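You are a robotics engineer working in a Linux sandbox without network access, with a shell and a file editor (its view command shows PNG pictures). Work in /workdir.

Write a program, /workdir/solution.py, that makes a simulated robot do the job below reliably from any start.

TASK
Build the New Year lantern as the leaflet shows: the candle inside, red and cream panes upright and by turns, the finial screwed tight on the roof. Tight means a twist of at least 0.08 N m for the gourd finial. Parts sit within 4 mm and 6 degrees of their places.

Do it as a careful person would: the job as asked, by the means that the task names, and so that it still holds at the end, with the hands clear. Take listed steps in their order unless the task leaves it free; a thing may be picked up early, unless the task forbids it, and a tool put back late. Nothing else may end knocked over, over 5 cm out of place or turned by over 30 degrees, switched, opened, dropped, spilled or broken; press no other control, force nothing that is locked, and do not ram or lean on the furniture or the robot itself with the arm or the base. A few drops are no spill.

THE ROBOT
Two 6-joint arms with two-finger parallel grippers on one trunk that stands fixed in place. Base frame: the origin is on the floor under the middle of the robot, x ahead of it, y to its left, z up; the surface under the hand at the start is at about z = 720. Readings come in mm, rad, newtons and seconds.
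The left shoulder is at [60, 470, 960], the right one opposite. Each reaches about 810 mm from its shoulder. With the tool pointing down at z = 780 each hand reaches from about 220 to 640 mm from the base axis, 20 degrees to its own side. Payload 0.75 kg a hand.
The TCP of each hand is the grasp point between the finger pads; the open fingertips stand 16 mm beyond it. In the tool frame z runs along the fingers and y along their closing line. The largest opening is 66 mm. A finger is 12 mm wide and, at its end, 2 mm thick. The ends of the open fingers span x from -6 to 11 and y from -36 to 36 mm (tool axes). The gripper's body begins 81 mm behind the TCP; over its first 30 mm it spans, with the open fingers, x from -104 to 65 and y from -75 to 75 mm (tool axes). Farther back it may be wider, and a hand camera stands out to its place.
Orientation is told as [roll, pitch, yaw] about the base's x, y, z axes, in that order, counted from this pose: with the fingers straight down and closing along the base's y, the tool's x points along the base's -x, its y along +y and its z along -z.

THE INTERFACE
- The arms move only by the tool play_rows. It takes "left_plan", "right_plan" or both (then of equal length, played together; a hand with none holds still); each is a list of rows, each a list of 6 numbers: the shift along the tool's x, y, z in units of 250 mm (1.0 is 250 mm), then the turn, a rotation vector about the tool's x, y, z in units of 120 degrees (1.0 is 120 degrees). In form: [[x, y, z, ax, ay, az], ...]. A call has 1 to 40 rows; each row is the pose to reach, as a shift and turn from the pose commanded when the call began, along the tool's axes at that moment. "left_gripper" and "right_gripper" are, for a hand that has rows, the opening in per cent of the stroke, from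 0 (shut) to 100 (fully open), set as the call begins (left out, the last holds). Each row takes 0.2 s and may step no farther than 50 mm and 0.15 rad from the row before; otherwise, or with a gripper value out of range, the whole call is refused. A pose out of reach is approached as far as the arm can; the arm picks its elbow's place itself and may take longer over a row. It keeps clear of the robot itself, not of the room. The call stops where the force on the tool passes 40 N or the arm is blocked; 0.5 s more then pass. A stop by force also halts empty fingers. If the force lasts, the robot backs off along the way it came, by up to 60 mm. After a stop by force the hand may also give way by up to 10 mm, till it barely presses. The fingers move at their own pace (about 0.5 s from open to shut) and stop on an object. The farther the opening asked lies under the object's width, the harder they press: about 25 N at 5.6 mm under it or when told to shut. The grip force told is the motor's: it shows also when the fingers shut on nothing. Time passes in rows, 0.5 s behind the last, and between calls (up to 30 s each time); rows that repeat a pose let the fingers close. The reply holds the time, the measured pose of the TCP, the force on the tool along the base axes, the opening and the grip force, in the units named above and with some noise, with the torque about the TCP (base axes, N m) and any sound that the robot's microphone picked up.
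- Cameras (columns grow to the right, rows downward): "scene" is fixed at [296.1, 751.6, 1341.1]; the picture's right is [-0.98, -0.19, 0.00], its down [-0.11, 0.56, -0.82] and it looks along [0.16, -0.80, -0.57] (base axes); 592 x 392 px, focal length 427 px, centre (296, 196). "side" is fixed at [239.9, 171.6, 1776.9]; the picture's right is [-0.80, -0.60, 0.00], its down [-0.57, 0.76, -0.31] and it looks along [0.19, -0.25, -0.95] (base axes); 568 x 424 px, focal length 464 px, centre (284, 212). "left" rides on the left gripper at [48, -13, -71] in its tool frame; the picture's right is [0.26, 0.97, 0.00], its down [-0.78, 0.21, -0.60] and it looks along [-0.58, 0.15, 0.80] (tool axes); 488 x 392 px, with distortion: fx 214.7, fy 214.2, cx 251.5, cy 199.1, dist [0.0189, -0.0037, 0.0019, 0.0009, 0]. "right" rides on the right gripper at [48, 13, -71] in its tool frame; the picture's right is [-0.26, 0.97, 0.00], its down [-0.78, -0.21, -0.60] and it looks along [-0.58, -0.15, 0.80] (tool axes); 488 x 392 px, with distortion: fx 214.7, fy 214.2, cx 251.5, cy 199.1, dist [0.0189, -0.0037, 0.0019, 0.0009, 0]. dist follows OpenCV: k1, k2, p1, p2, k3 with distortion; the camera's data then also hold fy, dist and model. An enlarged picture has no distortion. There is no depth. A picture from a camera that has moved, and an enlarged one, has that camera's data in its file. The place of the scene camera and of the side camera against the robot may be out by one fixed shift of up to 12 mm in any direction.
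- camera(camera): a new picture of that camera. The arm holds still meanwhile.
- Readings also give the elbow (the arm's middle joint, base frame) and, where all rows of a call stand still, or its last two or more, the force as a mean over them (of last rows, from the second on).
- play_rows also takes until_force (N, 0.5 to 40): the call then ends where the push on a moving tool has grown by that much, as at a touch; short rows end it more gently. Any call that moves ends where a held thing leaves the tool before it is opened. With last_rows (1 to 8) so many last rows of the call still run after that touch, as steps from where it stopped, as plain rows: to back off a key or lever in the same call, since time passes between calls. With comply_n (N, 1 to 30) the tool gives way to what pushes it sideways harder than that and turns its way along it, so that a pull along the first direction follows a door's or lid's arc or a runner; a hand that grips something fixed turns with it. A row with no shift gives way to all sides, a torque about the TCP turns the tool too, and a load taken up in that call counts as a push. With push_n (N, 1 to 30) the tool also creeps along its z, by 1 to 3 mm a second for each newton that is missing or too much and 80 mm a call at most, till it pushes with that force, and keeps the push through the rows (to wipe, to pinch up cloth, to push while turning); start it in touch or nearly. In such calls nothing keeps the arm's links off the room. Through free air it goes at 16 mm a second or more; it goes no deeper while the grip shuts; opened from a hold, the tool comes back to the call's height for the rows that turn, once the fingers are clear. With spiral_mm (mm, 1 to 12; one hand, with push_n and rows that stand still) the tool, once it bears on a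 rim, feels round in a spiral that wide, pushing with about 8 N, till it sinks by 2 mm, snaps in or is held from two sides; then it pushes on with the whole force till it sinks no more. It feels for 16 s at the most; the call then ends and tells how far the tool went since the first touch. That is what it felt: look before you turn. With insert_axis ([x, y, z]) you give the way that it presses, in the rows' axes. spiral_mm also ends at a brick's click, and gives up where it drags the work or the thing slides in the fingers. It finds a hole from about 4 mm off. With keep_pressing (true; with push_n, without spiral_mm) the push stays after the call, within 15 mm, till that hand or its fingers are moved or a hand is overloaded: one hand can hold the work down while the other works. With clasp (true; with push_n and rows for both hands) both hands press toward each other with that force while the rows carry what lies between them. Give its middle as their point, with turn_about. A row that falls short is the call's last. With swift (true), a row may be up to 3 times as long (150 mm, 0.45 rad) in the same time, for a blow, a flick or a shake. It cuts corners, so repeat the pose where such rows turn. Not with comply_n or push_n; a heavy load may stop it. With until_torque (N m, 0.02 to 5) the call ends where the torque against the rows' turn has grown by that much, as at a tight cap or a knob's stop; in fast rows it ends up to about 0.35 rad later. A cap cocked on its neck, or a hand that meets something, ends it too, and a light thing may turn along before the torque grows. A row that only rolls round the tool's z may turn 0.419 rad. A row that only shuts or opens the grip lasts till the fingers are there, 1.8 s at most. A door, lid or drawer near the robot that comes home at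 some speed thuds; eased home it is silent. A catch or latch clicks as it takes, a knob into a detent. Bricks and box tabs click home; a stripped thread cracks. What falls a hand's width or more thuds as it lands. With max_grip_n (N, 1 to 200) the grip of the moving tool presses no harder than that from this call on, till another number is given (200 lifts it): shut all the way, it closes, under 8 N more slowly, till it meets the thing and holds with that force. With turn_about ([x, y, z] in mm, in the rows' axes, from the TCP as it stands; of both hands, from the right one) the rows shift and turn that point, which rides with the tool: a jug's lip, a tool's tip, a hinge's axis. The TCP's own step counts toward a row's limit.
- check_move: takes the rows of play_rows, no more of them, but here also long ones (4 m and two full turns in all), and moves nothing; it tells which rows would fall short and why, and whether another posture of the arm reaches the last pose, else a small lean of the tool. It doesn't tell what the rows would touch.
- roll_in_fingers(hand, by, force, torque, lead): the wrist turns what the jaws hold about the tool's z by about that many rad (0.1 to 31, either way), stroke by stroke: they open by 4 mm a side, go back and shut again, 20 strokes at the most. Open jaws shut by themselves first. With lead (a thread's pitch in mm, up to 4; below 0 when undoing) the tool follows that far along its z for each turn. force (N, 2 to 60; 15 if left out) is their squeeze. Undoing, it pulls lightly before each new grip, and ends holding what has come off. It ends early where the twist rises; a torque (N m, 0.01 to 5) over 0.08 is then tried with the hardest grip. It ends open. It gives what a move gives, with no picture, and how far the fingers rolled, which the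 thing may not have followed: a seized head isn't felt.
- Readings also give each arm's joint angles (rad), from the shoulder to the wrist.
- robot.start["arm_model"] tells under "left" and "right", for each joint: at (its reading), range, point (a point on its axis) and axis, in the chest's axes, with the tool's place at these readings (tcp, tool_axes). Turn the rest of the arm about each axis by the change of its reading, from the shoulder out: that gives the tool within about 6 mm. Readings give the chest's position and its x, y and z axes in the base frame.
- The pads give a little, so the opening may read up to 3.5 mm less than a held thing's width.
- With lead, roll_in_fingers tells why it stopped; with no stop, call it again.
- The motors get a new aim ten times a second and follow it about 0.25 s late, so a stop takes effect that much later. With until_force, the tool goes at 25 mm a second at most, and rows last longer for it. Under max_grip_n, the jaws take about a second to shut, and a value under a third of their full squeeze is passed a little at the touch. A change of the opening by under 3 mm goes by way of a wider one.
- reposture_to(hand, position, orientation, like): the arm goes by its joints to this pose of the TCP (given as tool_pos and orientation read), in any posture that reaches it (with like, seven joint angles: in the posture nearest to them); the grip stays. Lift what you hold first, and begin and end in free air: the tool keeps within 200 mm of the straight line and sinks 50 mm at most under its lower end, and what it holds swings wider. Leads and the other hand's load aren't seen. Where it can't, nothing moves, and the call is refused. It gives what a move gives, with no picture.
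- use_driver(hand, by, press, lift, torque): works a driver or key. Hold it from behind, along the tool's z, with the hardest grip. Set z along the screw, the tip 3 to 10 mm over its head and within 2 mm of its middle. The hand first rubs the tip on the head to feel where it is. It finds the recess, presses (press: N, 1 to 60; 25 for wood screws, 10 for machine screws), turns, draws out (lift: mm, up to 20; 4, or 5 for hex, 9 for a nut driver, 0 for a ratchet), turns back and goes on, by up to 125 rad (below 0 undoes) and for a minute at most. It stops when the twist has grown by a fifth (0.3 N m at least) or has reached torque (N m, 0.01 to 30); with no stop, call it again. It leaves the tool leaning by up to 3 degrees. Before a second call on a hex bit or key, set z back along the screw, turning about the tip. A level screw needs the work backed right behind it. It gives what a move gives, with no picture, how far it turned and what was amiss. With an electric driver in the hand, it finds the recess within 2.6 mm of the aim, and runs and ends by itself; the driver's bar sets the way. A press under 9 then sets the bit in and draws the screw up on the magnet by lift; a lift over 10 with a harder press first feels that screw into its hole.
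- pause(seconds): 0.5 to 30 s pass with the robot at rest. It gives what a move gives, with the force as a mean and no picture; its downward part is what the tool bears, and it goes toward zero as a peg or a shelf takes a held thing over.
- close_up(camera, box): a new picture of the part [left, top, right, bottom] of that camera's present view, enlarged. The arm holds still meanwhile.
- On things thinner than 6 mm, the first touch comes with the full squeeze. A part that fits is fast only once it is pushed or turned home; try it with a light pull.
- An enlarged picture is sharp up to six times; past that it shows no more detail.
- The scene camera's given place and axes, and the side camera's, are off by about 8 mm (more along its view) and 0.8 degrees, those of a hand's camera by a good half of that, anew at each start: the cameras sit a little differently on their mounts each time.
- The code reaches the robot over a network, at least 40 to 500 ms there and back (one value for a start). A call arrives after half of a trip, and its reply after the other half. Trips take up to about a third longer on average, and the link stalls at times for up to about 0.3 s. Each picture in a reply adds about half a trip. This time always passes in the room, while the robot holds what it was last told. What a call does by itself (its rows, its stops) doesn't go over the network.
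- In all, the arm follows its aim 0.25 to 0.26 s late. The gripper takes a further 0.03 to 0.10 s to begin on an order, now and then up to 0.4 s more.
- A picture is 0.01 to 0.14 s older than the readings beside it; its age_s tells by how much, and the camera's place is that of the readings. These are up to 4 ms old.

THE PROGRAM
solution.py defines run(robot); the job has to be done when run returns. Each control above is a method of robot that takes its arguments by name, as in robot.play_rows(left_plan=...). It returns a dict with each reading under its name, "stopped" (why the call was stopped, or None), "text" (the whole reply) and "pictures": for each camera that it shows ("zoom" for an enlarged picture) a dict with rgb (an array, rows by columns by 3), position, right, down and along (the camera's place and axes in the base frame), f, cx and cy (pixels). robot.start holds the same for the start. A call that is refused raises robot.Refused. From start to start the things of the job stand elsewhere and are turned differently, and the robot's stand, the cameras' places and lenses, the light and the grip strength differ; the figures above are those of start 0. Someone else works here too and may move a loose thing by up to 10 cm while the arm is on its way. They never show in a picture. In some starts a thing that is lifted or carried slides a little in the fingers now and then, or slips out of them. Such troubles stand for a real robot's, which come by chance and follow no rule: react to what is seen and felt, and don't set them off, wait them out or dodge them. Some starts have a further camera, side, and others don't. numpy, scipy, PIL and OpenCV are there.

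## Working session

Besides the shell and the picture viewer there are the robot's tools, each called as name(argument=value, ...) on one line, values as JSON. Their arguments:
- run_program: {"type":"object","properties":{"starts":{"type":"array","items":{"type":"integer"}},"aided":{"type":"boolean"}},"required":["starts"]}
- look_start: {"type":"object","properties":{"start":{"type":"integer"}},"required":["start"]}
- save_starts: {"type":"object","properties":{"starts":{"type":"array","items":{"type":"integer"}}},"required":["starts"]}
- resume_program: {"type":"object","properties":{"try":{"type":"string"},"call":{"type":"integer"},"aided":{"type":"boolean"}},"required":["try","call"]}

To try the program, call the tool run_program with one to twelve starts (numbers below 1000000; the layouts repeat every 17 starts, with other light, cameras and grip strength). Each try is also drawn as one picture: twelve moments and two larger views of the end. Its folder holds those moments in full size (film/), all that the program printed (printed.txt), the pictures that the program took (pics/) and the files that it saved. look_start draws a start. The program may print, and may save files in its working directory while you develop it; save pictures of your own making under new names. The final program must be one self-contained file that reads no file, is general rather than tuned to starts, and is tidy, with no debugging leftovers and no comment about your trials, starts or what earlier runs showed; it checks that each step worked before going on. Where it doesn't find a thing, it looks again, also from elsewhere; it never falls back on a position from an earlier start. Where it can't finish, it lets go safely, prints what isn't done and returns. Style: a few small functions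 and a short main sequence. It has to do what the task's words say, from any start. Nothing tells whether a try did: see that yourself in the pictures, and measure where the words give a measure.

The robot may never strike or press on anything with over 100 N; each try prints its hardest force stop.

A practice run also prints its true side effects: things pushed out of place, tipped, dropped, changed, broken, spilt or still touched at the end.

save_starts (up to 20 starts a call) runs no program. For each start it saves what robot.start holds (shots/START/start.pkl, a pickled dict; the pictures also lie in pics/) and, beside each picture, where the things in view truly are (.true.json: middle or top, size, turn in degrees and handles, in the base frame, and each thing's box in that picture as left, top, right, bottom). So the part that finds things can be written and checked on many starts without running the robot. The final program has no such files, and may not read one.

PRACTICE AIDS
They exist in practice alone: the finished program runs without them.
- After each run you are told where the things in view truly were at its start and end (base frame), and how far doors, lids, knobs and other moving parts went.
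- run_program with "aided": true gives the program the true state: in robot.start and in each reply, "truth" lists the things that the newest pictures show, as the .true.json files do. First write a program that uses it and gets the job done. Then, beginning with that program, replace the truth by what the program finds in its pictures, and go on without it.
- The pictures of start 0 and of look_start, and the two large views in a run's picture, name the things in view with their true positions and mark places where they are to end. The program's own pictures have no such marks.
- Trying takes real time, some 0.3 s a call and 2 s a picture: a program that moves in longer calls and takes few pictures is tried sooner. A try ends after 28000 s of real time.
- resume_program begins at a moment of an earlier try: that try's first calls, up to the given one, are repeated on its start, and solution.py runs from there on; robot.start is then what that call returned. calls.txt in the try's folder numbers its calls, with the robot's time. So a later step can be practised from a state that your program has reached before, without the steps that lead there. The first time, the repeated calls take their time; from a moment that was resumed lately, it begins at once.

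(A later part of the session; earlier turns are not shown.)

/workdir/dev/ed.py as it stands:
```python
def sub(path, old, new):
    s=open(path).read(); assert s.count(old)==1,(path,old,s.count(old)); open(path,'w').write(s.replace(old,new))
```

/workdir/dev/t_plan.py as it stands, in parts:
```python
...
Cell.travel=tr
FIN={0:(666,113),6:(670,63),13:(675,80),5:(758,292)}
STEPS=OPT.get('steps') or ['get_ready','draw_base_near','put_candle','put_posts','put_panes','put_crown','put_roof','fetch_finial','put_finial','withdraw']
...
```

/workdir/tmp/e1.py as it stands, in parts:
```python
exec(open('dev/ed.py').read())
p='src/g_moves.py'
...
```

```bash
cd /workdir; python3 - <<'EOF'
exec(open('dev/ed.py').read())
sub('dev/t_plan.py',"FIN={0:(666,113),6:(670,63),13:(675,80),5:(758,292)}","FIN={0:(666,114),1:(662,192),2:(743,245),4:(670,263),5:(758,294),6:(669,62),7:(677,220),9:(745,267),10:(681,193),12:(674,161),13:(672,75),15:(675,170),16:(675,257)}")
EOF
S="steps=['get_ready','draw_base_near','fetch_finial']"
(python3 dev/t_plan.py "$S" 0 1 2 3 4 5 6 7 8 > tmp/p1.txt 2>&1 &  python3 dev/t_plan.py "$S" 9 10 11 12 13 14 15 16 > tmp/p2.txt 2>&1; wait); cat tmp/p1.txt tmp/p2.txt | grep -v "base\|travel" | cut -c1-220
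```

```text
   grasp left finial [666. 114.] -> [457. -92.] cost 3.52 tilt 46 z 31 q [-0.53  1.28  0.81  0.03  0.25 -0.03] [-0.86  1.27  0.83 -0.85  0.42  1.13] gap 15 25
   grasp left finial [662. 192.] -> [458. -72.] cost 1.91 tilt 38 z 11 q [-0.35  1.25  0.87 -0.6   0.48  0.9 ] [-0.91  1.25  0.87 -0.23  0.37  0.32] gap 19 20
   grasp left finial [743. 245.] -> [457. -92.] cost 5.37 tilt 46 z 31 q [-0.33  1.35  0.66  0.15  0.34 -0.2 ] [-0.86  1.27  0.83 -0.85  0.42  1.13] gap 17 24
   grasp left finial [680. 170.] -> [457. -92.] cost 3.62 tilt 46 z 31 q [-0.5   1.24  0.89  0.67  0.28 -0.82] [-0.86  1.27  0.83 -0.85  0.42  1.13] gap 15 25
   grasp left finial [670. 263.] -> [457. -52.] cost 1.54 tilt 30 z 11 q [-0.34  1.2   0.91  0.08  0.51 -0.14] [-0.9   1.25  0.82 -0.14  0.56  0.25] gap 16 25
   grasp left finial [758. 294.] -> [457. -92.] cost 5.98 tilt 46 z 31 q [-0.24  1.35  0.65 -0.04  0.34  0.05] [-0.86  1.27  0.83 -0.85  0.42  1.13] gap 9 25
   grasp left finial [669.  62.] -> [457. -92.] cost 7.22 tilt 49 z 31 q [-0.61  1.4   0.58  0.21  0.32 -0.25] [-0.86  1.26  0.88 -1.06  0.39  1.33] gap 18 25
   grasp left finial [677. 220.] -> [458. -72.] cost 1.82 tilt 38 z 11 q [-0.47  1.26  0.84  0.61  0.51 -0.93] [-0.91  1.25  0.87 -0.23  0.37  0.32] gap 16 19
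   grasp left finial [680. 270.] -> [457. -52.] cost 1.52 tilt 30 z 11 q [-0.32  1.22  0.86  0.06  0.54 -0.1 ] [-0.9   1.25  0.82 -0.14  0.56  0.25] gap 15 25
   grasp left finial [745. 267.] -> [457. -92.] cost 5.33 tilt 46 z 31 q [-0.3   1.33  0.71  0.08  0.31 -0.1 ] [-0.86  1.27  0.83 -0.85  0.42  1.13] gap 9 25
   grasp left finial [681. 193.] -> [458. -72.] cost 1.98 tilt 38 z 11 q [-0.4   1.28  0.81 -0.2   0.4   0.29] [-0.91  1.25  0.87 -0.23  0.37  0.32] gap 25 20
   grasp left finial [680. 170.] -> [457. -92.] cost 3.61 tilt 46 z 31 q [-0.5   1.24  0.9   0.67  0.28 -0.82] [-0.86  1.27  0.83 -0.85  0.42  1.13] gap 15 25
   grasp left finial [674. 161.] -> [458. -72.] cost 3.25 tilt 38 z 11 q [-0.45  1.31  0.75 -0.1   0.43  0.15] [-0.91  1.25  0.87 -0.23  0.37  0.32] gap 9 19
   grasp left finial [672.  75.] -> [457. -92.] cost 6.58 tilt 49 z 31 q [-0.59  1.38  0.63  0.17  0.29 -0.21] [-0.86  1.26  0.88 -1.06  0.39  1.33] gap 20 24
   grasp left finial [680. 170.] -> [458. -72.] cost 2.95 tilt 38 z 11 q [-0.43  1.31  0.74 -0.13  0.44  0.19] [-0.91  1.25  0.87 -0.23  0.37  0.32] gap 13 19
   grasp left finial [675. 170.] -> [458. -72.] cost 2.66 tilt 38 z 11 q [-0.44  1.29  0.78 -0.13  0.41  0.19] [-0.91  1.25  0.87 -0.23  0.37  0.32] gap 12 19
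   grasp left finial [675. 257.] -> [457. -52.] cost 1.53 tilt 30 z 11 q [-0.35  1.22  0.86  0.08  0.53 -0.15] [-0.9   1.25  0.82 -0.14  0.56  0.25] gap 17 24
```

```bash
cd /workdir; S1="steps=['get_ready','draw_base_near','put_candle','fetch_finial']"; S2="steps=['get_ready','draw_base_near','put_candle','put_posts','fetch_finial']"
(python3 dev/t_plan.py "$S1" 0 1 2 5 6 9 12 13 15 > tmp/p1.txt 2>&1 &  python3 dev/t_plan.py "$S2" 0 1 2 5 6 9 12 13 15 > tmp/p2.txt 2>&1; wait); cat tmp/p1.txt <(echo) tmp/p2.txt | grep -v "base\|travel" | cut -c1-220
```

```text
   grasp left finial [666. 114.] -> [457. -92.] cost 3.50 tilt 46 z 31 q [-0.53  1.28  0.81  0.03  0.25 -0.03] [-0.86  1.27  0.83 -0.85  0.42  1.13] gap 24 25
   grasp left finial [662. 192.] -> [458. -72.] cost 1.91 tilt 38 z 11 q [-0.35  1.25  0.87 -0.6   0.48  0.9 ] [-0.91  1.25  0.87 -0.23  0.37  0.32] gap 25 20
   grasp left finial [743. 245.] -> [457. -92.] cost 5.37 tilt 46 z 31 q [-0.33  1.35  0.66  0.15  0.34 -0.2 ] [-0.86  1.27  0.83 -0.85  0.42  1.13] gap 17 24
   grasp left finial [758. 294.] -> [457. -92.] cost 5.98 tilt 46 z 31 q [-0.24  1.35  0.65 -0.04  0.34  0.05] [-0.86  1.27  0.83 -0.85  0.42  1.13] gap 9 25
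   grasp left finial [669.  62.] -> [457. -92.] cost 7.22 tilt 49 z 31 q [-0.61  1.4   0.58  0.21  0.32 -0.25] [-0.86  1.26  0.88 -1.06  0.39  1.33] gap 18 25
   grasp left finial [745. 267.] -> [457. -92.] cost 5.33 tilt 46 z 31 q [-0.3   1.33  0.71  0.08  0.31 -0.1 ] [-0.86  1.27  0.83 -0.85  0.42  1.13] gap 9 25
   grasp left finial [674. 161.] -> [458. -72.] cost 3.25 tilt 38 z 11 q [-0.45  1.31  0.75 -0.1   0.43  0.15] [-0.91  1.25  0.87 -0.23  0.37  0.32] gap 9 19
   grasp left finial [672.  75.] -> [457. -92.] cost 6.58 tilt 49 z 31 q [-0.59  1.38  0.63  0.17  0.29 -0.21] [-0.86  1.26  0.88 -1.06  0.39  1.33] gap 20 24
   grasp left finial [675. 170.] -> [458. -72.] cost 2.66 tilt 38 z 11 q [-0.44  1.29  0.78 -0.13  0.41  0.19] [-0.91  1.25  0.87 -0.23  0.37  0.32] gap 12 19

   grasp left finial [666. 114.] -> [458. -72.] cost 4.10 tilt 46 z 31 q [-0.53  1.28  0.81  0.03  0.25 -0.03] [-0.84  1.22  0.94 -0.98  0.41  1.28] gap 24 13
   grasp left finial [662. 192.] -> [457. -52.] cost 2.17 tilt 30 z 11 q [-0.42  1.27  0.76 -0.1   0.59  0.17] [-0.9   1.25  0.82 -0.14  0.56  0.25] gap 25 13
   grasp left finial [743. 245.] -> [473. -72.] cost 6.13 tilt 46 z 31 q [-0.33  1.35  0.66  0.15  0.34 -0.2 ] [-0.82  1.25  0.87 -0.92  0.44  1.22] gap 17 25
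   grasp left finial [758. 294.] -> [458. -72.] cost 6.59 tilt 46 z 31 q [-0.24  1.35  0.65 -0.04  0.34  0.05] [-0.84  1.22  0.94 -0.98  0.41  1.28] gap 9 13
   grasp left finial [669.  62.] -> [458. -72.] cost 7.85 tilt 49 z 31 q [-0.61  1.4   0.58  0.21  0.32 -0.25] [-0.83  1.21  0.98 -1.19  0.38  1.49] gap 25 13
   grasp left finial [745. 267.] -> [457. -92.] cost 5.45 tilt 46 z 31 q [-0.3   1.33  0.71  0.08  0.31 -0.1 ] [-0.86  1.27  0.83 -0.85  0.42  1.13] gap 9 15
   grasp left finial [674. 161.] -> [458. -72.] cost 3.81 tilt 38 z 11 q [-0.45  1.31  0.75 -0.1   0.43  0.15] [-0.85  1.29  0.79 -0.57  0.52  0.88] gap 9 14
   grasp left finial [672.  75.] -> [473. -72.] cost 7.38 tilt 49 z 31 q [-0.59  1.38  0.63  0.17  0.29 -0.21] [-0.81  1.25  0.91 -1.11  0.42  1.42] gap 25 25
   grasp left finial [675. 170.] -> [458. -72.] cost 3.21 tilt 38 z 11 q [-0.44  1.29  0.78 -0.13  0.41  0.19] [-0.85  1.29  0.79 -0.57  0.52  0.88] gap 12 14
```

```bash
cd /workdir; for r in 023_start4 023_start9 023_start15; do echo == $r; grep -A400 "STEP put_finial" runs/$r/log.txt | grep -E "roll|FINIAL|STOPPED" | sed -E 's/force.*//; s/hand.*//' | tail -42 | cut -c1-110 | awk '{ if ($0 ~ /roll 0.04/) { match($0,/lag [-0-9.]+/); l=substr($0,RSTART+4,RLENGTH-4); n=split($0,a," "); t=a[n]; if (t=="]") t=a[n-1]; gsub(/]/,"",t); printf("%s/%s ",l,t)} else print "\n" $0 }' | grep -v '^$'; done; grep -i -h "finial\|turn" runs/023_start4/printed.txt | head
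```

```text
== 023_start4
[484 873 1544]     roll 2.73 q6 -0.034 -> 2.690 lag 11.9 torque [0.28, -0.08, 0.0] 
[487 875 1553] FINIAL on roof [ 0.09  0.14 75.9 ] lean 1.4 
[488 880 1558]     roll -5.40 q6 2.699 -> -2.683 lag -14.3 torque [0.03, 0.07, 0.0] 
10.9/0.05 
[492 888 1580]     roll 5.34 q6 -2.637 -> 2.688 lag 16.1 torque [0.24, -0.28, 0.03] 
[495 889 1589] FINIAL on roof [ 0.01 -0.03 74.78] lean 1.7 
[496 894 1595]     roll -5.40 q6 2.698 -> -2.684 lag -11.2 torque [0.32, -0.11, 0.01] 
10.7/0.03 
[500 902 1616]     roll 5.34 q6 -2.645 -> 2.687 lag 16.7 torque [0.22, -0.21, -0.01] 
[503 904 1626] FINIAL on roof [-0.03 -0.08 73.87] lean 1.8 
[504 909 1631]     roll -5.40 q6 2.698 -> -2.681 lag -13.2 torque [-0.03, 0.09, -0.06] 
6.8/0.05 
[507 915 1650]     roll 5.35 q6 -2.655 -> 2.689 lag 11.7 torque [0.23, -0.26, -0.02] 
[510 917 1660] FINIAL on roof [-0.08 -0.11 72.96] lean 1.9 
[511 922 1665]     roll -5.39 q6 2.694 -> -2.684 lag -9.2 torque [-0.16, -0.01, 0.01] 
5.1/0.03 
[515 929 1686]     roll 5.35 q6 -2.650 -> 2.699 lag 7.1 torque [0.08, 0.0, 0.03] 
[518 931 1697] FINIAL on roof [-0.09 -0.04 72.21] lean 2.0 
[519 936 1702]     roll -5.41 q6 2.708 -> -2.696 lag -6.3 torque [-0.28, 0.1, 0.03] 
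2.1/0.02 
[523 945 1727]     roll 5.36 q6 -2.658 -> 2.688 lag 13.3 torque [0.24, -0.26, 0.01] 
[526 946 1736] FINIAL on roof [-0.02 -0.05 71.55] lean 2.0 
[527 952 1742]     roll -5.40 q6 2.700 -> -2.690 lag -7.7 torque [0.09, -0.16, 0.04] 
8.3/0.04 
[530 958 1762]     roll 5.36 q6 -2.661 -> 2.687 lag 15.8 torque [0.23, -0.16, 0.06] 
[533 959 1772] FINIAL on roof [-0.03  0.08 70.69] lean 2.0 
[534 964 1777]     roll -5.40 q6 2.697 -> -2.682 lag -11.8 torque [0.21, -0.09, 0.0] 
11.8/0.04 7.7/0.04 1.9/0.02 10.6/0.02 6.9/0.06 
[542 983 1828] STOPPED play_rows stopped in row 26 (right 
[543 984 1831]     roll 5.18 q6 -2.482 -> 1.222 lag 1.9 torque [-0.4, 0.08, 0.01] 
15.1/0.09 15.4/0.18 18.5/0.15 12.8/0.2 16.5/0.18 21.1/0.22 
[552 990 1857] FINIAL on roof [-0.04  0.04 69.99] lean 1.6 
== 023_start9
[510 890 1591]     roll 2.77 q6 -0.075 -> 2.694 lag 10.9 torque [0.02, -0.03, 0.09] 
[513 891 1599] FINIAL on roof [-0.02 -0.15 75.34] lean 0.3 
[514 895 1603]     roll -5.40 q6 2.703 -> -2.688 lag -10.4 torque [0.22, -0.18, 0.06] 
5.5/0.03 
[518 903 1621]     roll 5.36 q6 -2.657 -> 2.686 lag 17.0 torque [0.11, -0.12, 0.01] 
[521 904 1630] FINIAL on roof [ 0.05 -0.16 74.56] lean 0.4 
[522 909 1635]     roll -5.40 q6 2.700 -> -2.683 lag -13.8 torque [-0.22, 0.2, -0.02] 
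6.4/0.04 
[526 916 1652]     roll 5.34 q6 -2.640 -> 2.685 lag 13.9 torque [0.14, 0.03, 0.01] 
[529 917 1663] FINIAL on roof [ 0.09 -0.16 73.76] lean 0.3 
[530 922 1668]     roll -5.40 q6 2.701 -> -2.694 lag -8.6 torque [-0.22, 0.16, -0.01] 
12.4/0.05 
[534 930 1690]     roll 5.36 q6 -2.660 -> 2.693 lag 14.9 torque [-0.16, 0.17, 0.05] 
[537 931 1701] FINIAL on roof [ 0.1  -0.18 72.9 ] lean 0.4 
[538 936 1706]     roll -5.40 q6 2.704 -> -2.679 lag -16.7 torque [0.11, 0.01, 0.0] 
4.3/0.02 
[542 945 1730]     roll 5.34 q6 -2.641 -> 2.691 lag 12.2 torque [0.29, -0.18, 0.05] 
[545 946 1743] FINIAL on roof [ 0.09 -0.16 72.12] lean 0.4 
[546 951 1748]     roll -5.40 q6 2.700 -> -2.684 lag -12.8 torque [0.06, 0.04, 0.02] 
11.4/0.03 
[551 960 1769]     roll 5.35 q6 -2.650 -> 2.691 lag 12.7 torque [-0.3, 0.09, 0.03] 
[554 962 1779] FINIAL on roof [ 0.05 -0.1  71.23] lean 0.5 
[555 966 1785]     roll -5.40 q6 2.704 -> -2.686 lag -14.3 torque [0.11, 0.03, -0.03] 
10.0/0.04 
[559 974 1809]     roll 5.35 q6 -2.650 -> 2.688 lag 15.2 torque [-0.12, -0.04, 0.04] 
[562 975 1819] FINIAL on roof [ 0.1  -0.06 70.53] lean 0.7 
[563 980 1825]     roll -5.41 q6 2.705 -> -2.690 lag -12.2 torque [-0.14, 0.04, 0.02] 
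5.4/0.03 3.5/0.01 7.8/0.02 0.3/0.03 8.4/0.05 
[570 992 1855] STOPPED play_rows stopped in row 25 (right 
[571 992 1857]     roll 5.21 q6 -2.506 -> 1.083 lag -0.1 torque [0.33, -0.14, 0.04] 
12.0/0.09 16.3/0.19 22.5/0.21 
[577 996 1877] FINIAL on roof [ 0.13  0.02 70.13] lean 0.8 
== 023_start15
[509 887 1567]     roll 2.75 q6 -0.052 -> 2.692 lag 10.2 torque [-0.29, 0.19, 0.02] 
[512 888 1579] FINIAL on roof [-0.13 -0.13 75.45] lean 0.1 
[513 894 1584]     roll -5.40 q6 2.699 -> -2.679 lag -17.5 torque [-0.34, 0.13, 0.03] 
3.9/0.04 
[517 900 1604]     roll 5.34 q6 -2.635 -> 2.688 lag 9.5 torque [0.23, -0.21, 0.06] 
[520 902 1612] FINIAL on roof [-0.02 -0.1  74.71] lean 0.2 
[521 907 1616]     roll -5.40 q6 2.698 -> -2.689 lag -11.7 torque [0.16, -0.14, 0.03] 
4.1/0.05 
[525 914 1637]     roll 5.35 q6 -2.650 -> 2.697 lag 3.5 torque [-0.07, 0.05, 0.04] 
[528 916 1649] FINIAL on roof [ 0.03 -0.06 73.89] lean 0.1 
[529 921 1653]     roll -5.40 q6 2.704 -> -2.691 lag -12.0 torque [0.01, -0.11, 0.0] 
2.9/0.01 
[533 930 1679]     roll 5.35 q6 -2.653 -> 2.686 lag 13.1 torque [0.03, -0.12, 0.07] 
[536 932 1689] FINIAL on roof [ 0.28  0.06 73.14] lean 0.2 
[537 937 1694]     roll -5.40 q6 2.700 -> -2.685 lag -15.6 torque [-0.23, 0.2, -0.02] 
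6.5/0.05 
[540 943 1711]     roll 5.36 q6 -2.660 -> 2.686 lag 13.0 torque [0.16, -0.2, 0.05] 
[543 944 1724] FINIAL on roof [ 0.27  0.12 72.4 ] lean 0.2 
[544 949 1729]     roll -5.40 q6 2.698 -> -2.687 lag -11.7 torque [0.26, -0.21, -0.01] 
2.7/0.01 
[548 957 1753]     roll 5.35 q6 -2.647 -> 2.691 lag 6.0 torque [0.01, 0.02, 0.06] 
[551 958 1762] FINIAL on roof [ 0.29  0.16 71.6 ] lean 0.5 
[552 963 1767]     roll -5.40 q6 2.697 -> -2.688 lag -12.0 torque [-0.2, 0.21, -0.02] 
1.7/0.01 
[557 974 1799]     roll 5.35 q6 -2.652 -> 2.696 lag 4.6 torque [0.23, -0.03, 0.04] 
[560 975 1810] FINIAL on roof [ 0.22  0.15 70.57] lean 1.0 
[561 980 1815]     roll -5.40 q6 2.701 -> -2.686 lag -14.8 torque [0.31, -0.22, -0.01] 
7.0/-0.02 4.0/0.01 5.0/0.02 3.1/0.03 3.8/0.02 
[569 994 1849] STOPPED play_rows stopped in row 24 (right 
[570 995 1852]     roll 5.19 q6 -2.487 -> 0.978 lag 2.1 torque [-0.21, 0.05, 0.0] 
16.1/0.14 16.2/0.21 17.3/0.18 
[576 999 1872] FINIAL on roof [ 0.12  0.18 70.25] lean 0.6 
```

```bash
cd /workdir; grep -E "NOTE|FINIAL|bear" runs/024_start4/log.txt | cut -c1-170 | tail -70; ls runs/024_start4 | head -30
```

```text
[490 879 1353]     grip bear 8 moved [ 0.2 -0.2  0.2] [ 0.1 -0.1 -0. ] force [1.2, 3.3, 15.3] torque [0.07, -0.17, -0.01] w 22.4
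[492 882 1372]     grip bear 0 moved [-0.4  0.8  0.2] [-0.2 -0.1  0.2] force [7.4, 12.3, 6.8] torque [-0.3, 0.24, 0.03] w 22.3
[495 884 1381] FINIAL on roof [-0.36  0.09 75.82] lean 0.3 hand [-1.31  0.25 93.77] roof [ 0.3 -0.1  0.5] [ -0.1   0.1 119.6] base yaw 0.3
[500 894 1400]     grip bear 6 moved [-0.  -0.1  0.2] [0.  0.  0.1] force [1.7, 1.6, 12.4] torque [-0.15, 0.16, 0.01] w 23.5
[502 900 1419]     grip bear 0 moved [-0.3 -0.4 -0.3] [ 0.1 -0.   0.2] force [-5.3, -7.1, 0.0] torque [0.21, -0.33, -0.04] w 23.0
[505 901 1425] FINIAL on roof [ 0.02  0.1  75.01] lean 0.2 hand [ 0.85  0.11 95.14] roof [ 0.3 -0.2  0.5] [ -0.    0.  119.7] base yaw 0.2
[509 911 1435]     grip bear 12 moved [-0.3  0.1  0.8] [ 0.  -0.1 -0. ] force [-1.5, 0.9, 13.4] torque [0.11, -0.31, -0.02] w 22.8
[511 918 1456]     grip bear 0 moved [ 0.2  0.1 -0.2] [-0. -0.  0.] force [1.8, 5.1, 0.0] torque [-0.17, 0.21, -0.05] w 22.2
[514 920 1462] FINIAL on roof [ 0.13  0.05 74.21] lean 0.3 hand [-0.43 -0.55 93.52] roof [ 0.4 -0.3  0.5] [ -0.  -0. 120.] base yaw 0.2
[518 929 1473]     grip bear 18 moved [-0.7  0.   0.7] [-0.1 -0.1 -0.1] force [0.3, 1.8, 19.8] torque [0.01, -0.14, 0.01] w 22.4
[520 936 1492]     grip bear 0 moved [ 0.5  0.2 -0.3] [-0.1  0.1  0.1] force [7.1, 10.8, 6.3] torque [-0.35, 0.25, -0.02] w 22.2
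[523 938 1499] FINIAL on roof [ 0.14 -0.1  73.29] lean 0.3 hand [ 0.13 -0.87 91.6 ] roof [ 0.3 -0.4  0.5] [ -0.   -0.  118.4] base yaw -0.3
[527 947 1509]     grip bear 12 moved [0.3 0.2 0.4] [-0.   0.1 -0.1] force [-1.5, -2.0, 13.4] torque [0.03, -0.06, 0.0] w 22.4
[529 955 1535]     grip bear 0 moved [ 0.1 -0.2 -0.2] [0.1 0.  0. ] force [-1.5, -0.8, -0.1] torque [0.19, -0.3, -0.06] w 22.3
[532 956 1545] FINIAL on roof [ 0.15 -0.07 72.5 ] lean 0.2 hand [-1.1   0.34 89.63] roof [ 0.2 -0.3  0.5] [  0.   -0.1 118.4] base yaw -0.3
[538 968 1570]     grip bear 12 moved [0.1 0.4 1.6] [ 0. -0. -0.] force [0.8, 2.2, 15.4] torque [-0.03, -0.16, 0.0] w 22.4
[540 975 1606]     grip bear 0 moved [ 0.1  0.2 -0.2] [-0.1  0.1  0.1] force [0.1, 1.6, -0.5] torque [0.07, -0.19, 0.0] w 22.3
[543 977 1614] FINIAL on roof [ 0.14  0.1  71.72] lean 0.2 hand [-0.98  0.12 90.36] roof [ 0.2 -0.3  0.5] [  0.   -0.  118.4] base yaw -0.5
[548 987 1628]     grip bear 12 moved [-0.3  0.5  2. ] [-0.2 -0.  -0. ] force [1.0, 1.8, 14.6] torque [0.02, 0.06, 0.03] w 22.2
[550 994 1663]     grip bear 0 moved [ 0.3 -0.2 -0.2] [ 0.1  0.1 -0.1] force [0.2, 1.4, -0.3] torque [0.07, -0.2, -0.03] w 22.2
[553 996 1671] FINIAL on roof [ 0.17  0.21 70.9 ] lean 0.2 hand [-1.33  0.2  89.31] roof [ 0.2 -0.2  0.5] [  0.    0.  118.5] base yaw -0.3
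[561 1008 1692]     grip bear 18 moved [-1.3  1.   1.8] [-0.3 -0.2 -0.1] force [2.6, 3.4, 19.4] torque [-0.19, -0.01, 0.07] w 23.8
[612 1057 1866]     grip bear 0 moved [ 0.3 -0.2  0. ] [-0.1  0.1 -0.1] force [-4.8, -5.3, 0.0] torque [0.28, -0.28, 0.05] w 22.1
[615 1058 1874] FINIAL on roof [ 0.15  0.18 70.3 ] lean 0.1 hand [-2.79  0.54 86.46] roof [ 0.1 -0.4  0.4] [  0.    0.  119.8] base yaw 0.2
[625 1073 1899]     grip bear 18 moved [-0.2  0.5  1.2] [-0.1 -0.1 -0. ] force [3.4, 5.2, 22.1] torque [-0.05, -0.09, 0.01] w 22.3
[640 1091 1973]     grip bear 0 moved [ 0.3  0.2 -0.2] [-0.   0.1 -0.1] force [-1.9, -3.5, -0.3] torque [0.28, -0.07, -0.04] w 22.2
[643 1092 1985] FINIAL on roof [ 0.02  0.05 69.98] lean 0.1 hand [-0.91 -0.23 89.42] roof [ 0.2 -0.6  0.4] [  0.   -0.  119.2] base yaw -0.1
calls.txt
film
film.png
fits.pkl
log.txt
moves.pkl
ov
pics
printed.txt
solution.py
state_645.pkl
state_648.pkl
truth.pkl
```

```bash
cd /workdir; awk -F'[][ ]' '$2>=553 && $2<=643' runs/024_start4/log.txt | grep -E "roll|STOP|bear" | sed -E 's/ +/ /g; s/\[([0-9]+) [0-9]+ [0-9]+\]/\1/; s/grip [0-9.]+$//' | cut -c1-130; python3 dev/fintrack.py 024_start4 553 643 | cut -c1-120 | head -40
```

```text
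554 roll -5.39 q6 2.688 -> -2.693 lag -5.2 torque [-0.17, 0.14, -0.02] force [4.0, 6.2, 1.1] w 36.2 
555 roll 0.04 q6 -2.693 -> -2.666 lag 8.0 torque [-0.1, -0.01, 0.06] force [2.6, 3.9, 1.4] w 36.2 
556 roll 0.04 q6 -2.666 -> -2.627 lag 8.9 torque [-0.14, 0.07, 0.02] force [2.9, 4.7, 0.9] w 36.2 
557 roll 0.04 q6 -2.627 -> -2.587 lag 8.6 torque [-0.12, -0.04, 0.05] force [2.9, 4.7, 1.0] w 36.2 
558 roll 0.04 q6 -2.587 -> -2.546 lag 7.6 torque [-0.18, 0.0, 0.05] force [2.5, 5.0, 1.2] w 36.2 
559 roll 0.04 q6 -2.546 -> -2.501 lag 3.1 torque [-0.11, 0.08, 0.05] force [3.1, 3.9, 1.2] w 36.2 
561 grip bear 18 moved [-1.3 1. 1.8] [-0.3 -0.2 -0.1] force [2.6, 3.4, 19.4] torque [-0.19, -0.01, 0.07] w 23.8
562 STOPPED play_rows stopped in row 6 (right hand): the torque grew by the amount asked; the commanded pose is now the measured o
563 roll 5.20 q6 -2.501 -> -1.859 lag 2.0 torque [0.26, 0.08, 0.03] force [-1.0, -1.8, 0.4] w 22.2 
564 roll 0.04 q6 -1.859 -> -1.821 lag 4.8 torque [-0.05, -0.1, 0.06] force [-0.3, 0.1, -0.3] w 22.2 
565 roll 0.04 q6 -1.821 -> -1.783 lag 6.1 torque [-0.22, -0.06, 0.12] force [3.7, 6.0, 2.6] w 22.2 
566 roll 0.04 q6 -1.783 -> -1.738 lag 1.7 torque [0.19, 0.0, 0.04] force [-0.7, -1.3, -0.1] w 22.2 
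567 roll 0.04 q6 -1.738 -> -1.701 lag 4.7 torque [-0.02, -0.05, 0.09] force [-0.1, 0.2, -0.9] w 22.2 
568 roll 0.04 q6 -1.701 -> -1.664 lag 7.5 torque [-0.15, -0.02, 0.12] force [3.5, 6.3, 0.4] w 22.1 
569 roll 0.04 q6 -1.664 -> -1.628 lag 11.4 torque [-0.21, -0.04, 0.12] force [3.4, 6.7, 1.0] w 22.1 
570 roll 0.04 q6 -1.628 -> -1.589 lag 12.1 torque [0.08, -0.01, 0.09] force [-1.2, -1.5, -0.2] w 22.2 
571 roll 0.04 q6 -1.589 -> -1.547 lag 10.5 torque [0.01, -0.03, 0.11] force [0.4, 0.3, 0.0] w 22.2 
572 roll 0.04 q6 -1.547 -> -1.511 lag 14.9 torque [0.07, -0.12, 0.15] force [-1.2, -2.2, 0.1] w 22.2 
573 roll 0.04 q6 -1.511 -> -1.467 lag 10.9 torque [-0.05, 0.2, 0.11] force [5.3, 6.9, 1.5] w 22.2 
574 roll 0.04 q6 -1.467 -> -1.430 lag 13.2 torque [-0.04, 0.1, 0.08] force [2.8, 4.9, 0.0] w 22.2 
575 roll 0.04 q6 -1.430 -> -1.389 lag 12.8 torque [0.01, -0.06, 0.11] force [0.3, 0.8, -0.1] w 22.2 
576 roll 0.04 q6 -1.389 -> -1.352 lag 15.4 torque [-0.14, -0.01, 0.11] force [3.4, 6.2, 1.1] w 22.2 
577 roll 0.04 q6 -1.352 -> -1.309 lag 12.1 torque [-0.06, -0.02, 0.1] force [3.3, 4.7, 0.8] w 22.2 
578 roll 0.04 q6 -1.309 -> -1.275 lag 17.9 torque [-0.1, -0.09, 0.13] force [3.6, 5.0, 1.9] w 22.2 
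579 roll 0.04 q6 -1.275 -> -1.229 lag 12.7 torque [0.46, -0.41, 0.1] force [-3.2, -6.0, 0.2] w 22.2 
580 roll 0.04 q6 -1.229 -> -1.186 lag 9.8 torque [-0.06, 0.14, 0.07] force [1.5, 1.4, -0.2] w 22.2 
581 roll 0.04 q6 -1.186 -> -1.147 lag 10.8 torque [-0.11, -0.04, 0.16] force [2.9, 6.1, 1.7] w 22.2 
582 roll 0.04 q6 -1.147 -> -1.108 lag 11.2 torque [-0.07, -0.06, 0.13] force [-0.4, 0.3, -0.1] w 22.2 
583 roll 0.04 q6 -1.108 -> -1.070 lag 13.3 torque [0.09, 0.04, 0.06] force [-0.1, -0.6, -0.3] w 22.2 
584 roll 0.04 q6 -1.070 -> -1.028 lag 11.7 torque [-0.22, 0.04, 0.13] force [1.3, 1.4, 0.3] w 22.2 
585 roll 0.04 q6 -1.028 -> -0.993 lag 16.7 torque [-0.13, -0.03, 0.14] force [3.3, 4.9, 0.5] w 22.2 
586 roll 0.04 q6 -0.993 -> -0.949 lag 12.9 torque [-0.14, -0.03, 0.14] force [3.7, 6.8, 0.7] w 22.2 
587 roll 0.04 q6 -0.949 -> -0.911 lag 14.6 torque [-0.13, -0.07, 0.12] force [4.0, 5.7, 1.3] w 22.2 
588 roll 0.04 q6 -0.911 -> -0.868 lag 11.7 torque [-0.18, 0.08, 0.14] force [4.9, 8.0, 3.1] w 22.2 
589 roll 0.04 q6 -0.868 -> -0.830 lag 13.0 torque [0.45, -0.37, 0.09] force [-0.9, -0.3, 0.7] w 22.2 
590 roll 0.04 q6 -0.830 -> -0.789 lag 12.2 torque [-0.15, -0.01, 0.13] force [3.2, 6.0, 0.5] w 22.2 
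591 roll 0.04 q6 -0.789 -> -0.751 lag 14.7 torque [-0.15, -0.11, 0.08] force [3.4, 5.2, 0.8] w 22.2 
592 roll 0.04 q6 -0.751 -> -0.712 lag 15.5 torque [0.03, -0.17, 0.06] force [2.1, 3.0, -0.5] w 22.2 
593 roll 0.04 q6 -0.712 -> -0.668 lag 11.3 torque [-0.08, -0.06, 0.08] force [3.7, 5.5, 0.1] w 22.2 
594 roll 0.04 q6 -0.668 -> -0.630 lag 13.5 torque [0.37, -0.25, 0.08] force [-6.0, -9.1, -0.6] w 22.2 
595 roll 0.04 q6 -0.630 -> -0.595 lag 18.5 torque [-0.05, -0.04, 0.13] force [-0.6, -0.3, -0.4] w 22.2 
596 roll 0.04 q6 -0.595 -> -0.553 lag 16.1 torque [-0.1, -0.07, 0.12] force [-0.5, -1.0, 0.4] w 22.2 
597 roll 0.04 q6 -0.553 -> -0.513 lag 16.8 torque [-0.11, -0.06, 0.16] force [0.3, 0.2, -0.1] w 22.2 
598 roll 0.04 q6 -0.513 -> -0.469 lag 12.8 torque [-0.25, 0.01, 0.1] force [1.0, 2.0, -0.1] w 22.2 
599 roll 0.04 q6 -0.469 -> -0.432 lag 15.0 torque [-0.26, 0.06, 0.11] force [4.9, 7.5, 2.1] w 22.1 
600 roll 0.04 q6 -0.432 -> -0.390 lag 13.2 torque [-0.33, -0.03, 0.11] force [4.3, 9.1, 2.9] w 22.1 
601 roll 0.04 q6 -0.390 -> -0.350 lag 13.1 torque [0.35, -0.32, 0.06] force [-3.6, -5.3, -0.1] w 22.1 
602 roll 0.04 q6 -0.350 -> -0.313 lag 16.8 torque [-0.25, -0.02, 0.13] force [1.5, 2.6, 0.2] w 22.1 
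603 roll 0.04 q6 -0.313 -> -0.266 lag 9.7 torque [-0.16, -0.07, 0.13] force [-0.2, 1.3, -0.3] w 22.1 
604 roll 0.04 q6 -0.266 -> -0.234 lag 17.2 torque [-0.27, -0.02, 0.13] force [2.5, 1.8, -0.4] w 22.1 
605 roll 0.04 q6 -0.234 -> -0.188 lag 11.7 torque [-0.23, -0.01, 0.15] force [1.5, 3.5, 0.0] w 22.2 
606 roll 0.04 q6 -0.188 -> -0.154 lag 17.0 torque [-0.3, 0.0, 0.16] force [1.0, 3.2, -0.1] w 22.2 
607 roll 0.04 q6 -0.154 -> -0.107 lag 10.6 torque [0.33, -0.3, 0.08] force [-2.4, -3.5, -0.4] w 22.2 
608 roll 0.04 q6 -0.107 -> -0.074 lag 17.4 torque [-0.26, 0.05, 0.1] force [2.3, 3.5, -0.3] w 22.1 
609 roll 0.04 q6 -0.074 -> -0.030 lag 13.1 torque [-0.26, 0.02, 0.14] force [2.4, 2.3, 0.7] w 22.1 
610 roll 0.04 q6 -0.030 -> 0.013 lag 10.0 torque [-0.02, 0.1, 0.1] force [-0.5, -2.0, -0.1] w 22.1 
611 roll 0.04 q6 0.013 -> 0.052 lag 11.6 torque [-0.26, 0.06, 0.14] force [2.1, 3.1, -0.9] w 22.1 
612 grip bear 0 moved [ 0.3 -0.2 0. ] [-0.1 0.1 -0.1] force [-4.8, -5.3, 0.0] torque [0.28, -0.28, 0.05] w 22.1
616 roll -2.75 q6 0.049 -> -2.686 lag -12.0 torque [-0.04, -0.06, 0.05] force [0.2, 1.4, -1.4] w 36.1 
619 roll 0.04 q6 -2.691 -> -2.653 lag 6.0 torque [0.21, -0.02, 0.0] force [-2.4, -4.3, -3.2] w 36.1 
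620 roll 0.04 q6 -2.653 -> -2.618 lag 11.8 torque [0.17, -0.21, 0.03] force [0.9, 1.8, -1.0] w 36.1 
621 roll 0.04 q6 -2.618 -> -2.571 lag 4.4 torque [0.11, 0.0, -0.01] force [2.5, 2.6, -0.6] w 36.1 
622 roll 0.04 q6 -2.571 -> -2.538 lag 11.4 torque [0.07, -0.16, 0.06] force [0.5, 2.0, -1.2] w 36.1 
623 roll 0.04 q6 -2.538 -> -2.499 lag 12.2 torque [0.0, -0.17, 0.04] force [0.7, 2.7, -0.7] w 36.1 
625 grip bear 18 moved [-0.2 0.5 1.2] [-0.1 -0.1 -0. ] force [3.4, 5.2, 22.1] torque [-0.05, -0.09, 0.01] w 22.3
626 STOPPED play_rows stopped in row 13 (right hand): the torque grew by the amount asked; the commanded pose is now the measured 
627 roll 5.20 q6 -2.497 -> -0.922 lag 5.8 torque [0.15, -0.22, -0.02] force [-3.0, -5.0, -0.1] w 22.2 
628 roll 0.04 q6 -0.922 -> -0.883 lag 6.7 torque [-0.18, 0.01, 0.06] force [2.8, 5.4, 0.5] w 22.2 
629 roll 0.04 q6 -0.883 -> -0.836 lag -1.0 torque [-0.09, 0.15, 0.0] force [1.5, 0.2, -0.1] w 22.2 
630 roll 0.04 q6 -0.836 -> -0.807 lag 10.0 torque [-0.04, -0.08, 0.1] force [-1.0, -2.2, 0.1] w 22.2 
631 roll 0.04 q6 -0.807 -> -0.768 lag 11.0 torque [-0.17, -0.04, 0.09] force [3.2, 3.7, 1.3] w 22.2 
632 roll 0.04 q6 -0.768 -> -0.733 lag 16.6 torque [0.01, -0.14, 0.12] force [1.0, 2.5, 0.8] w 22.2 
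633 roll 0.04 q6 -0.733 -> -0.691 lag 14.6 torque [-0.2, 0.08, 0.2] force [3.5, 4.2, 1.2] w 22.2 
634 roll 0.04 q6 -0.691 -> -0.653 lag 16.6 torque [-0.28, 0.08, 0.23] force [3.6, 6.5, 2.5] w 22.2 
635 roll 0.04 q6 -0.653 -> -0.614 lag 17.7 torque [-0.25, 0.04, 0.23] force [3.0, 5.2, 0.9] w 22.2 
636 roll 0.04 q6 -0.614 -> -0.580 lag 23.2 torque [-0.24, 0.04, 0.24] force [3.2, 4.5, 1.7] w 22.2 
637 roll -0.03 q6 -0.580 -> -0.591 lag 4.4 torque [0.07, 0.14, 0.07] force [1.4, 1.9, 0.7] w 22.2 
638 roll -0.03 q6 -0.591 -> -0.619 lag 2.2 torque [0.22, -0.25, 0.0] force [-4.3, -6.7, 0.0] w 22.2 
639 roll -0.03 q6 -0.619 -> -0.641 lag -5.2 torque [0.29, -0.07, -0.02] force [-2.7, -5.3, 0.4] w 22.2 
640 grip bear 0 moved [ 0.3 0.2 -0.2] [-0. 0.1 -0.1] force [-1.9, -3.5, -0.3] torque [0.28, -0.07, -0.04] w 22.2
553 b [295, -70, 739, -119] t0 | c [0, 0] y-1 t0 r [0, 0] y-2 t0 | posts 000000 panes [0, 0, 0, 0, 0, 0] :: FINIAL on ro
561 b [295, -70, 739, -119] t0 | c [-1, -2] y-1 t0 r [-1, -2] y-3 t0 | posts 111111 panes [0, 0, 0, 0, 0, 0] ::  grip be
563 b [295, -70, 739, -119] t0 | c [-1, -2] y1 t0 r [-1, -2] y0 t0 | posts 100122 panes [0, 0, 0, 0, 0, 0] ::  roll 5.20
564 b [295, -70, 739, -119] t0 | c [-2, -2] y-1 t0 r [-2, -2] y-2 t0 | posts 112111 panes [0, 0, 0, 0, 0, 0] ::  roll 0.
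565 b [295, -70, 739, -119] t0 | c [-2, -2] y-3 t0 r [-2, -2] y-5 t0 | posts 233201 panes [0, 0, 0, 0, 0, 0] ::  roll 0.
566 b [295, -70, 739, -119] t0 | c [-2, -2] y-5 t0 r [-2, -2] y-6 t0 | posts 333311 panes [0, 0, 1, 0, 0, 0] ::  roll 0.
567 b [295, -70, 739, -119] t0 | c [-2, -2] y-5 t0 r [-2, -2] y-7 t0 | posts 344311 panes [1, -1, 1, 0, 0, 0] ::  roll 0
568 b [295, -70, 739, -119] t0 | c [-2, -2] y-6 t0 r [-2, -2] y-7 t0 | posts 344312 panes [1, -1, 1, 0, 0, 0] ::  roll 0
570 b [295, -70, 739, -119] t0 | c [-2, -2] y-6 t0 r [-2, -2] y-7 t0 | posts 344312 panes [1, 1, 1, 0, 0, 0] ::  roll 0.
571 b [295, -70, 739, -119] t0 | c [-2, -2] y-6 t0 r [-2, -2] y-8 t0 | posts 344322 panes [1, 2, 1, 0, 0, 0] ::  roll 0.
572 b [295, -70, 739, -119] t0 | c [-2, -2] y-7 t0 r [-2, -2] y-8 t0 | posts 455422 panes [2, 2, 2, 0, 0, 0] ::  roll 0.
573 b [295, -70, 739, -119] t0 | c [-1, -3] y-7 t0 r [-1, -2] y-8 t0 | posts 355422 panes [2, 2, 2, 0, 0, 0] ::  roll 0.
574 b [295, -70, 739, -119] t0 | c [-2, -3] y-7 t0 r [-2, -2] y-8 t0 | posts 355422 panes [2, 2, 2, 0, 0, 0] ::  roll 0.
575 b [295, -70, 739, -119] t0 | c [-2, -3] y-6 t0 r [-2, -2] y-8 t0 | posts 355422 panes [1, 2, 2, 0, 0, 0] ::  roll 0.
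576 b [295, -70, 739, -119] t0 | c [-2, -3] y-7 t0 r [-2, -2] y-8 t0 | posts 355422 panes [2, 2, 1, 0, 0, 0] ::  roll 0.
577 b [295, -70, 739, -119] t0 | c [-1, -3] y-6 t0 r [-2, -3] y-8 t0 | posts 345422 panes [1, 2, 2, 0, 0, 0] ::  roll 0.
578 b [295, -70, 739, -119] t0 | c [-2, -3] y-6 t0 r [-2, -3] y-8 t0 | posts 355422 panes [1, 2, 2, 0, 0, 0] ::  roll 0.
579 b [295, -70, 739, -119] t0 | c [-2, -3] y-6 t0 r [-2, -3] y-8 t0 | posts 455411 panes [2, 2, -2, 0, 0, 0] ::  roll 0
580 b [295, -70, 739, -119] t0 | c [-2, -3] y-7 t0 r [-2, -3] y-8 t0 | posts 455411 panes [2, 2, -2, 0, 0, 0] ::  roll 0
581 b [295, -70, 739, -119] t0 | c [-2, -3] y-7 t0 r [-3, -3] y-8 t0 | posts 455412 panes [-4, 2, -2, 0, 0, 0] ::  roll 
582 b [295, -70, 739, -119] t0 | c [-3, -3] y-7 t0 r [-3, -3] y-8 t0 | posts 455412 panes [-4, -2, -2, 0, 0, 0] ::  roll
583 b [295, -70, 739, -119] t0 | c [-3, -3] y-6 t0 r [-3, -3] y-8 t0 | posts 455412 panes [-4, -2, 1, 0, 0, 0] ::  roll 
584 b [295, -70, 739, -119] t0 | c [-2, -3] y-7 t0 r [-2, -3] y-8 t0 | posts 455412 panes [-4, -2, -2, 0, 0, 0] ::  roll
585 b [295, -70, 739, -119] t0 | c [-3, -3] y-7 t0 r [-3, -3] y-8 t0 | posts 455412 panes [-4, -2, -2, 0, 0, 0] ::  roll
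588 b [295, -70, 739, -119] t0 | c [-2, -3] y-7 t0 r [-2, -2] y-9 t0 | posts 455422 panes [-4, 2, 2, 0, 0, 0] ::  roll 0
589 b [295, -70, 739, -120] t0 | c [-3, -3] y-6 t0 r [-3, -3] y-7 t0 | posts 455412 panes [-4, -2, -2, 0, 0, 0] ::  roll
590 b [295, -70, 739, -120] t0 | c [-3, -3] y-6 t0 r [-3, -3] y-7 t0 | posts 455412 panes [-4, -2, -1, 0, 0, 0] ::  roll
592 b [295, -70, 739, -120] t0 | c [-3, -3] y-6 t0 r [-3, -3] y-7 t0 | posts 455412 panes [-4, -2, -2, 0, 0, 0] ::  roll
593 b [295, -70, 739, -120] t0 | c [-2, -3] y-6 t0 r [-2, -3] y-7 t0 | posts 455412 panes [-4, 2, -2, 0, 0, 0] ::  roll 
594 b [295, -70, 739, -120] t0 | c [-3, -4] y-5 t0 r [-3, -4] y-7 t0 | posts 455412 panes [-4, 3, -2, 0, 0, 0] ::  roll 
595 b [295, -70, 739, -120] t0 | c [-3, -4] y-5 t0 r [-3, -4] y-7 t0 | posts 465412 panes [-4, 3, -2, 0, 0, 0] ::  roll 
596 b [295, -70, 739, -120] t0 | c [-3, -4] y-6 t0 r [-3, -4] y-7 t0 | posts 466412 panes [-4, 3, -2, 0, 0, 0] ::  roll 
598 b [295, -70, 739, -120] t0 | c [-3, -4] y-6 t0 r [-3, -4] y-8 t0 | posts 466412 panes [-4, 3, -2, 0, 0, 0] ::  roll 
599 b [295, -70, 739, -120] t0 | c [-3, -3] y-5 t0 r [-3, -3] y-7 t0 | posts 455312 panes [-4, -2, -1, 0, 0, 0] ::  roll
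600 b [295, -70, 739, -120] t0 | c [-3, -3] y-5 t0 r [-3, -3] y-7 t0 | posts 455312 panes [-4, -2, 1, 0, 0, 0] ::  roll 
601 b [295, -70, 739, -120] t0 | c [-4, -4] y-5 t0 r [-4, -4] y-6 t0 | posts 455312 panes [-4, -3, -2, 0, 0, 0] ::  roll
603 b [295, -70, 739, -120] t0 | c [-4, -4] y-5 t0 r [-4, -4] y-7 t0 | posts 465312 panes [-4, -3, -2, 0, 0, 0] ::  roll
604 b [295, -70, 739, -120] t0 | c [-4, -4] y-5 t0 r [-3, -3] y-7 t0 | posts 465312 panes [-4, -3, -1, 0, 0, 0] ::  roll
605 b [295, -70, 739, -120] t0 | c [-3, -3] y-6 t0 r [-3, -3] y-8 t0 | posts 465412 panes [-4, 3, -1, 0, 0, 0] ::  roll 
606 b [295, -70, 739, -120] t0 | c [-3, -3] y-6 t0 r [-3, -3] y-8 t0 | posts 565412 panes [-4, 3, -1, 0, 0, 0] ::  roll 
```

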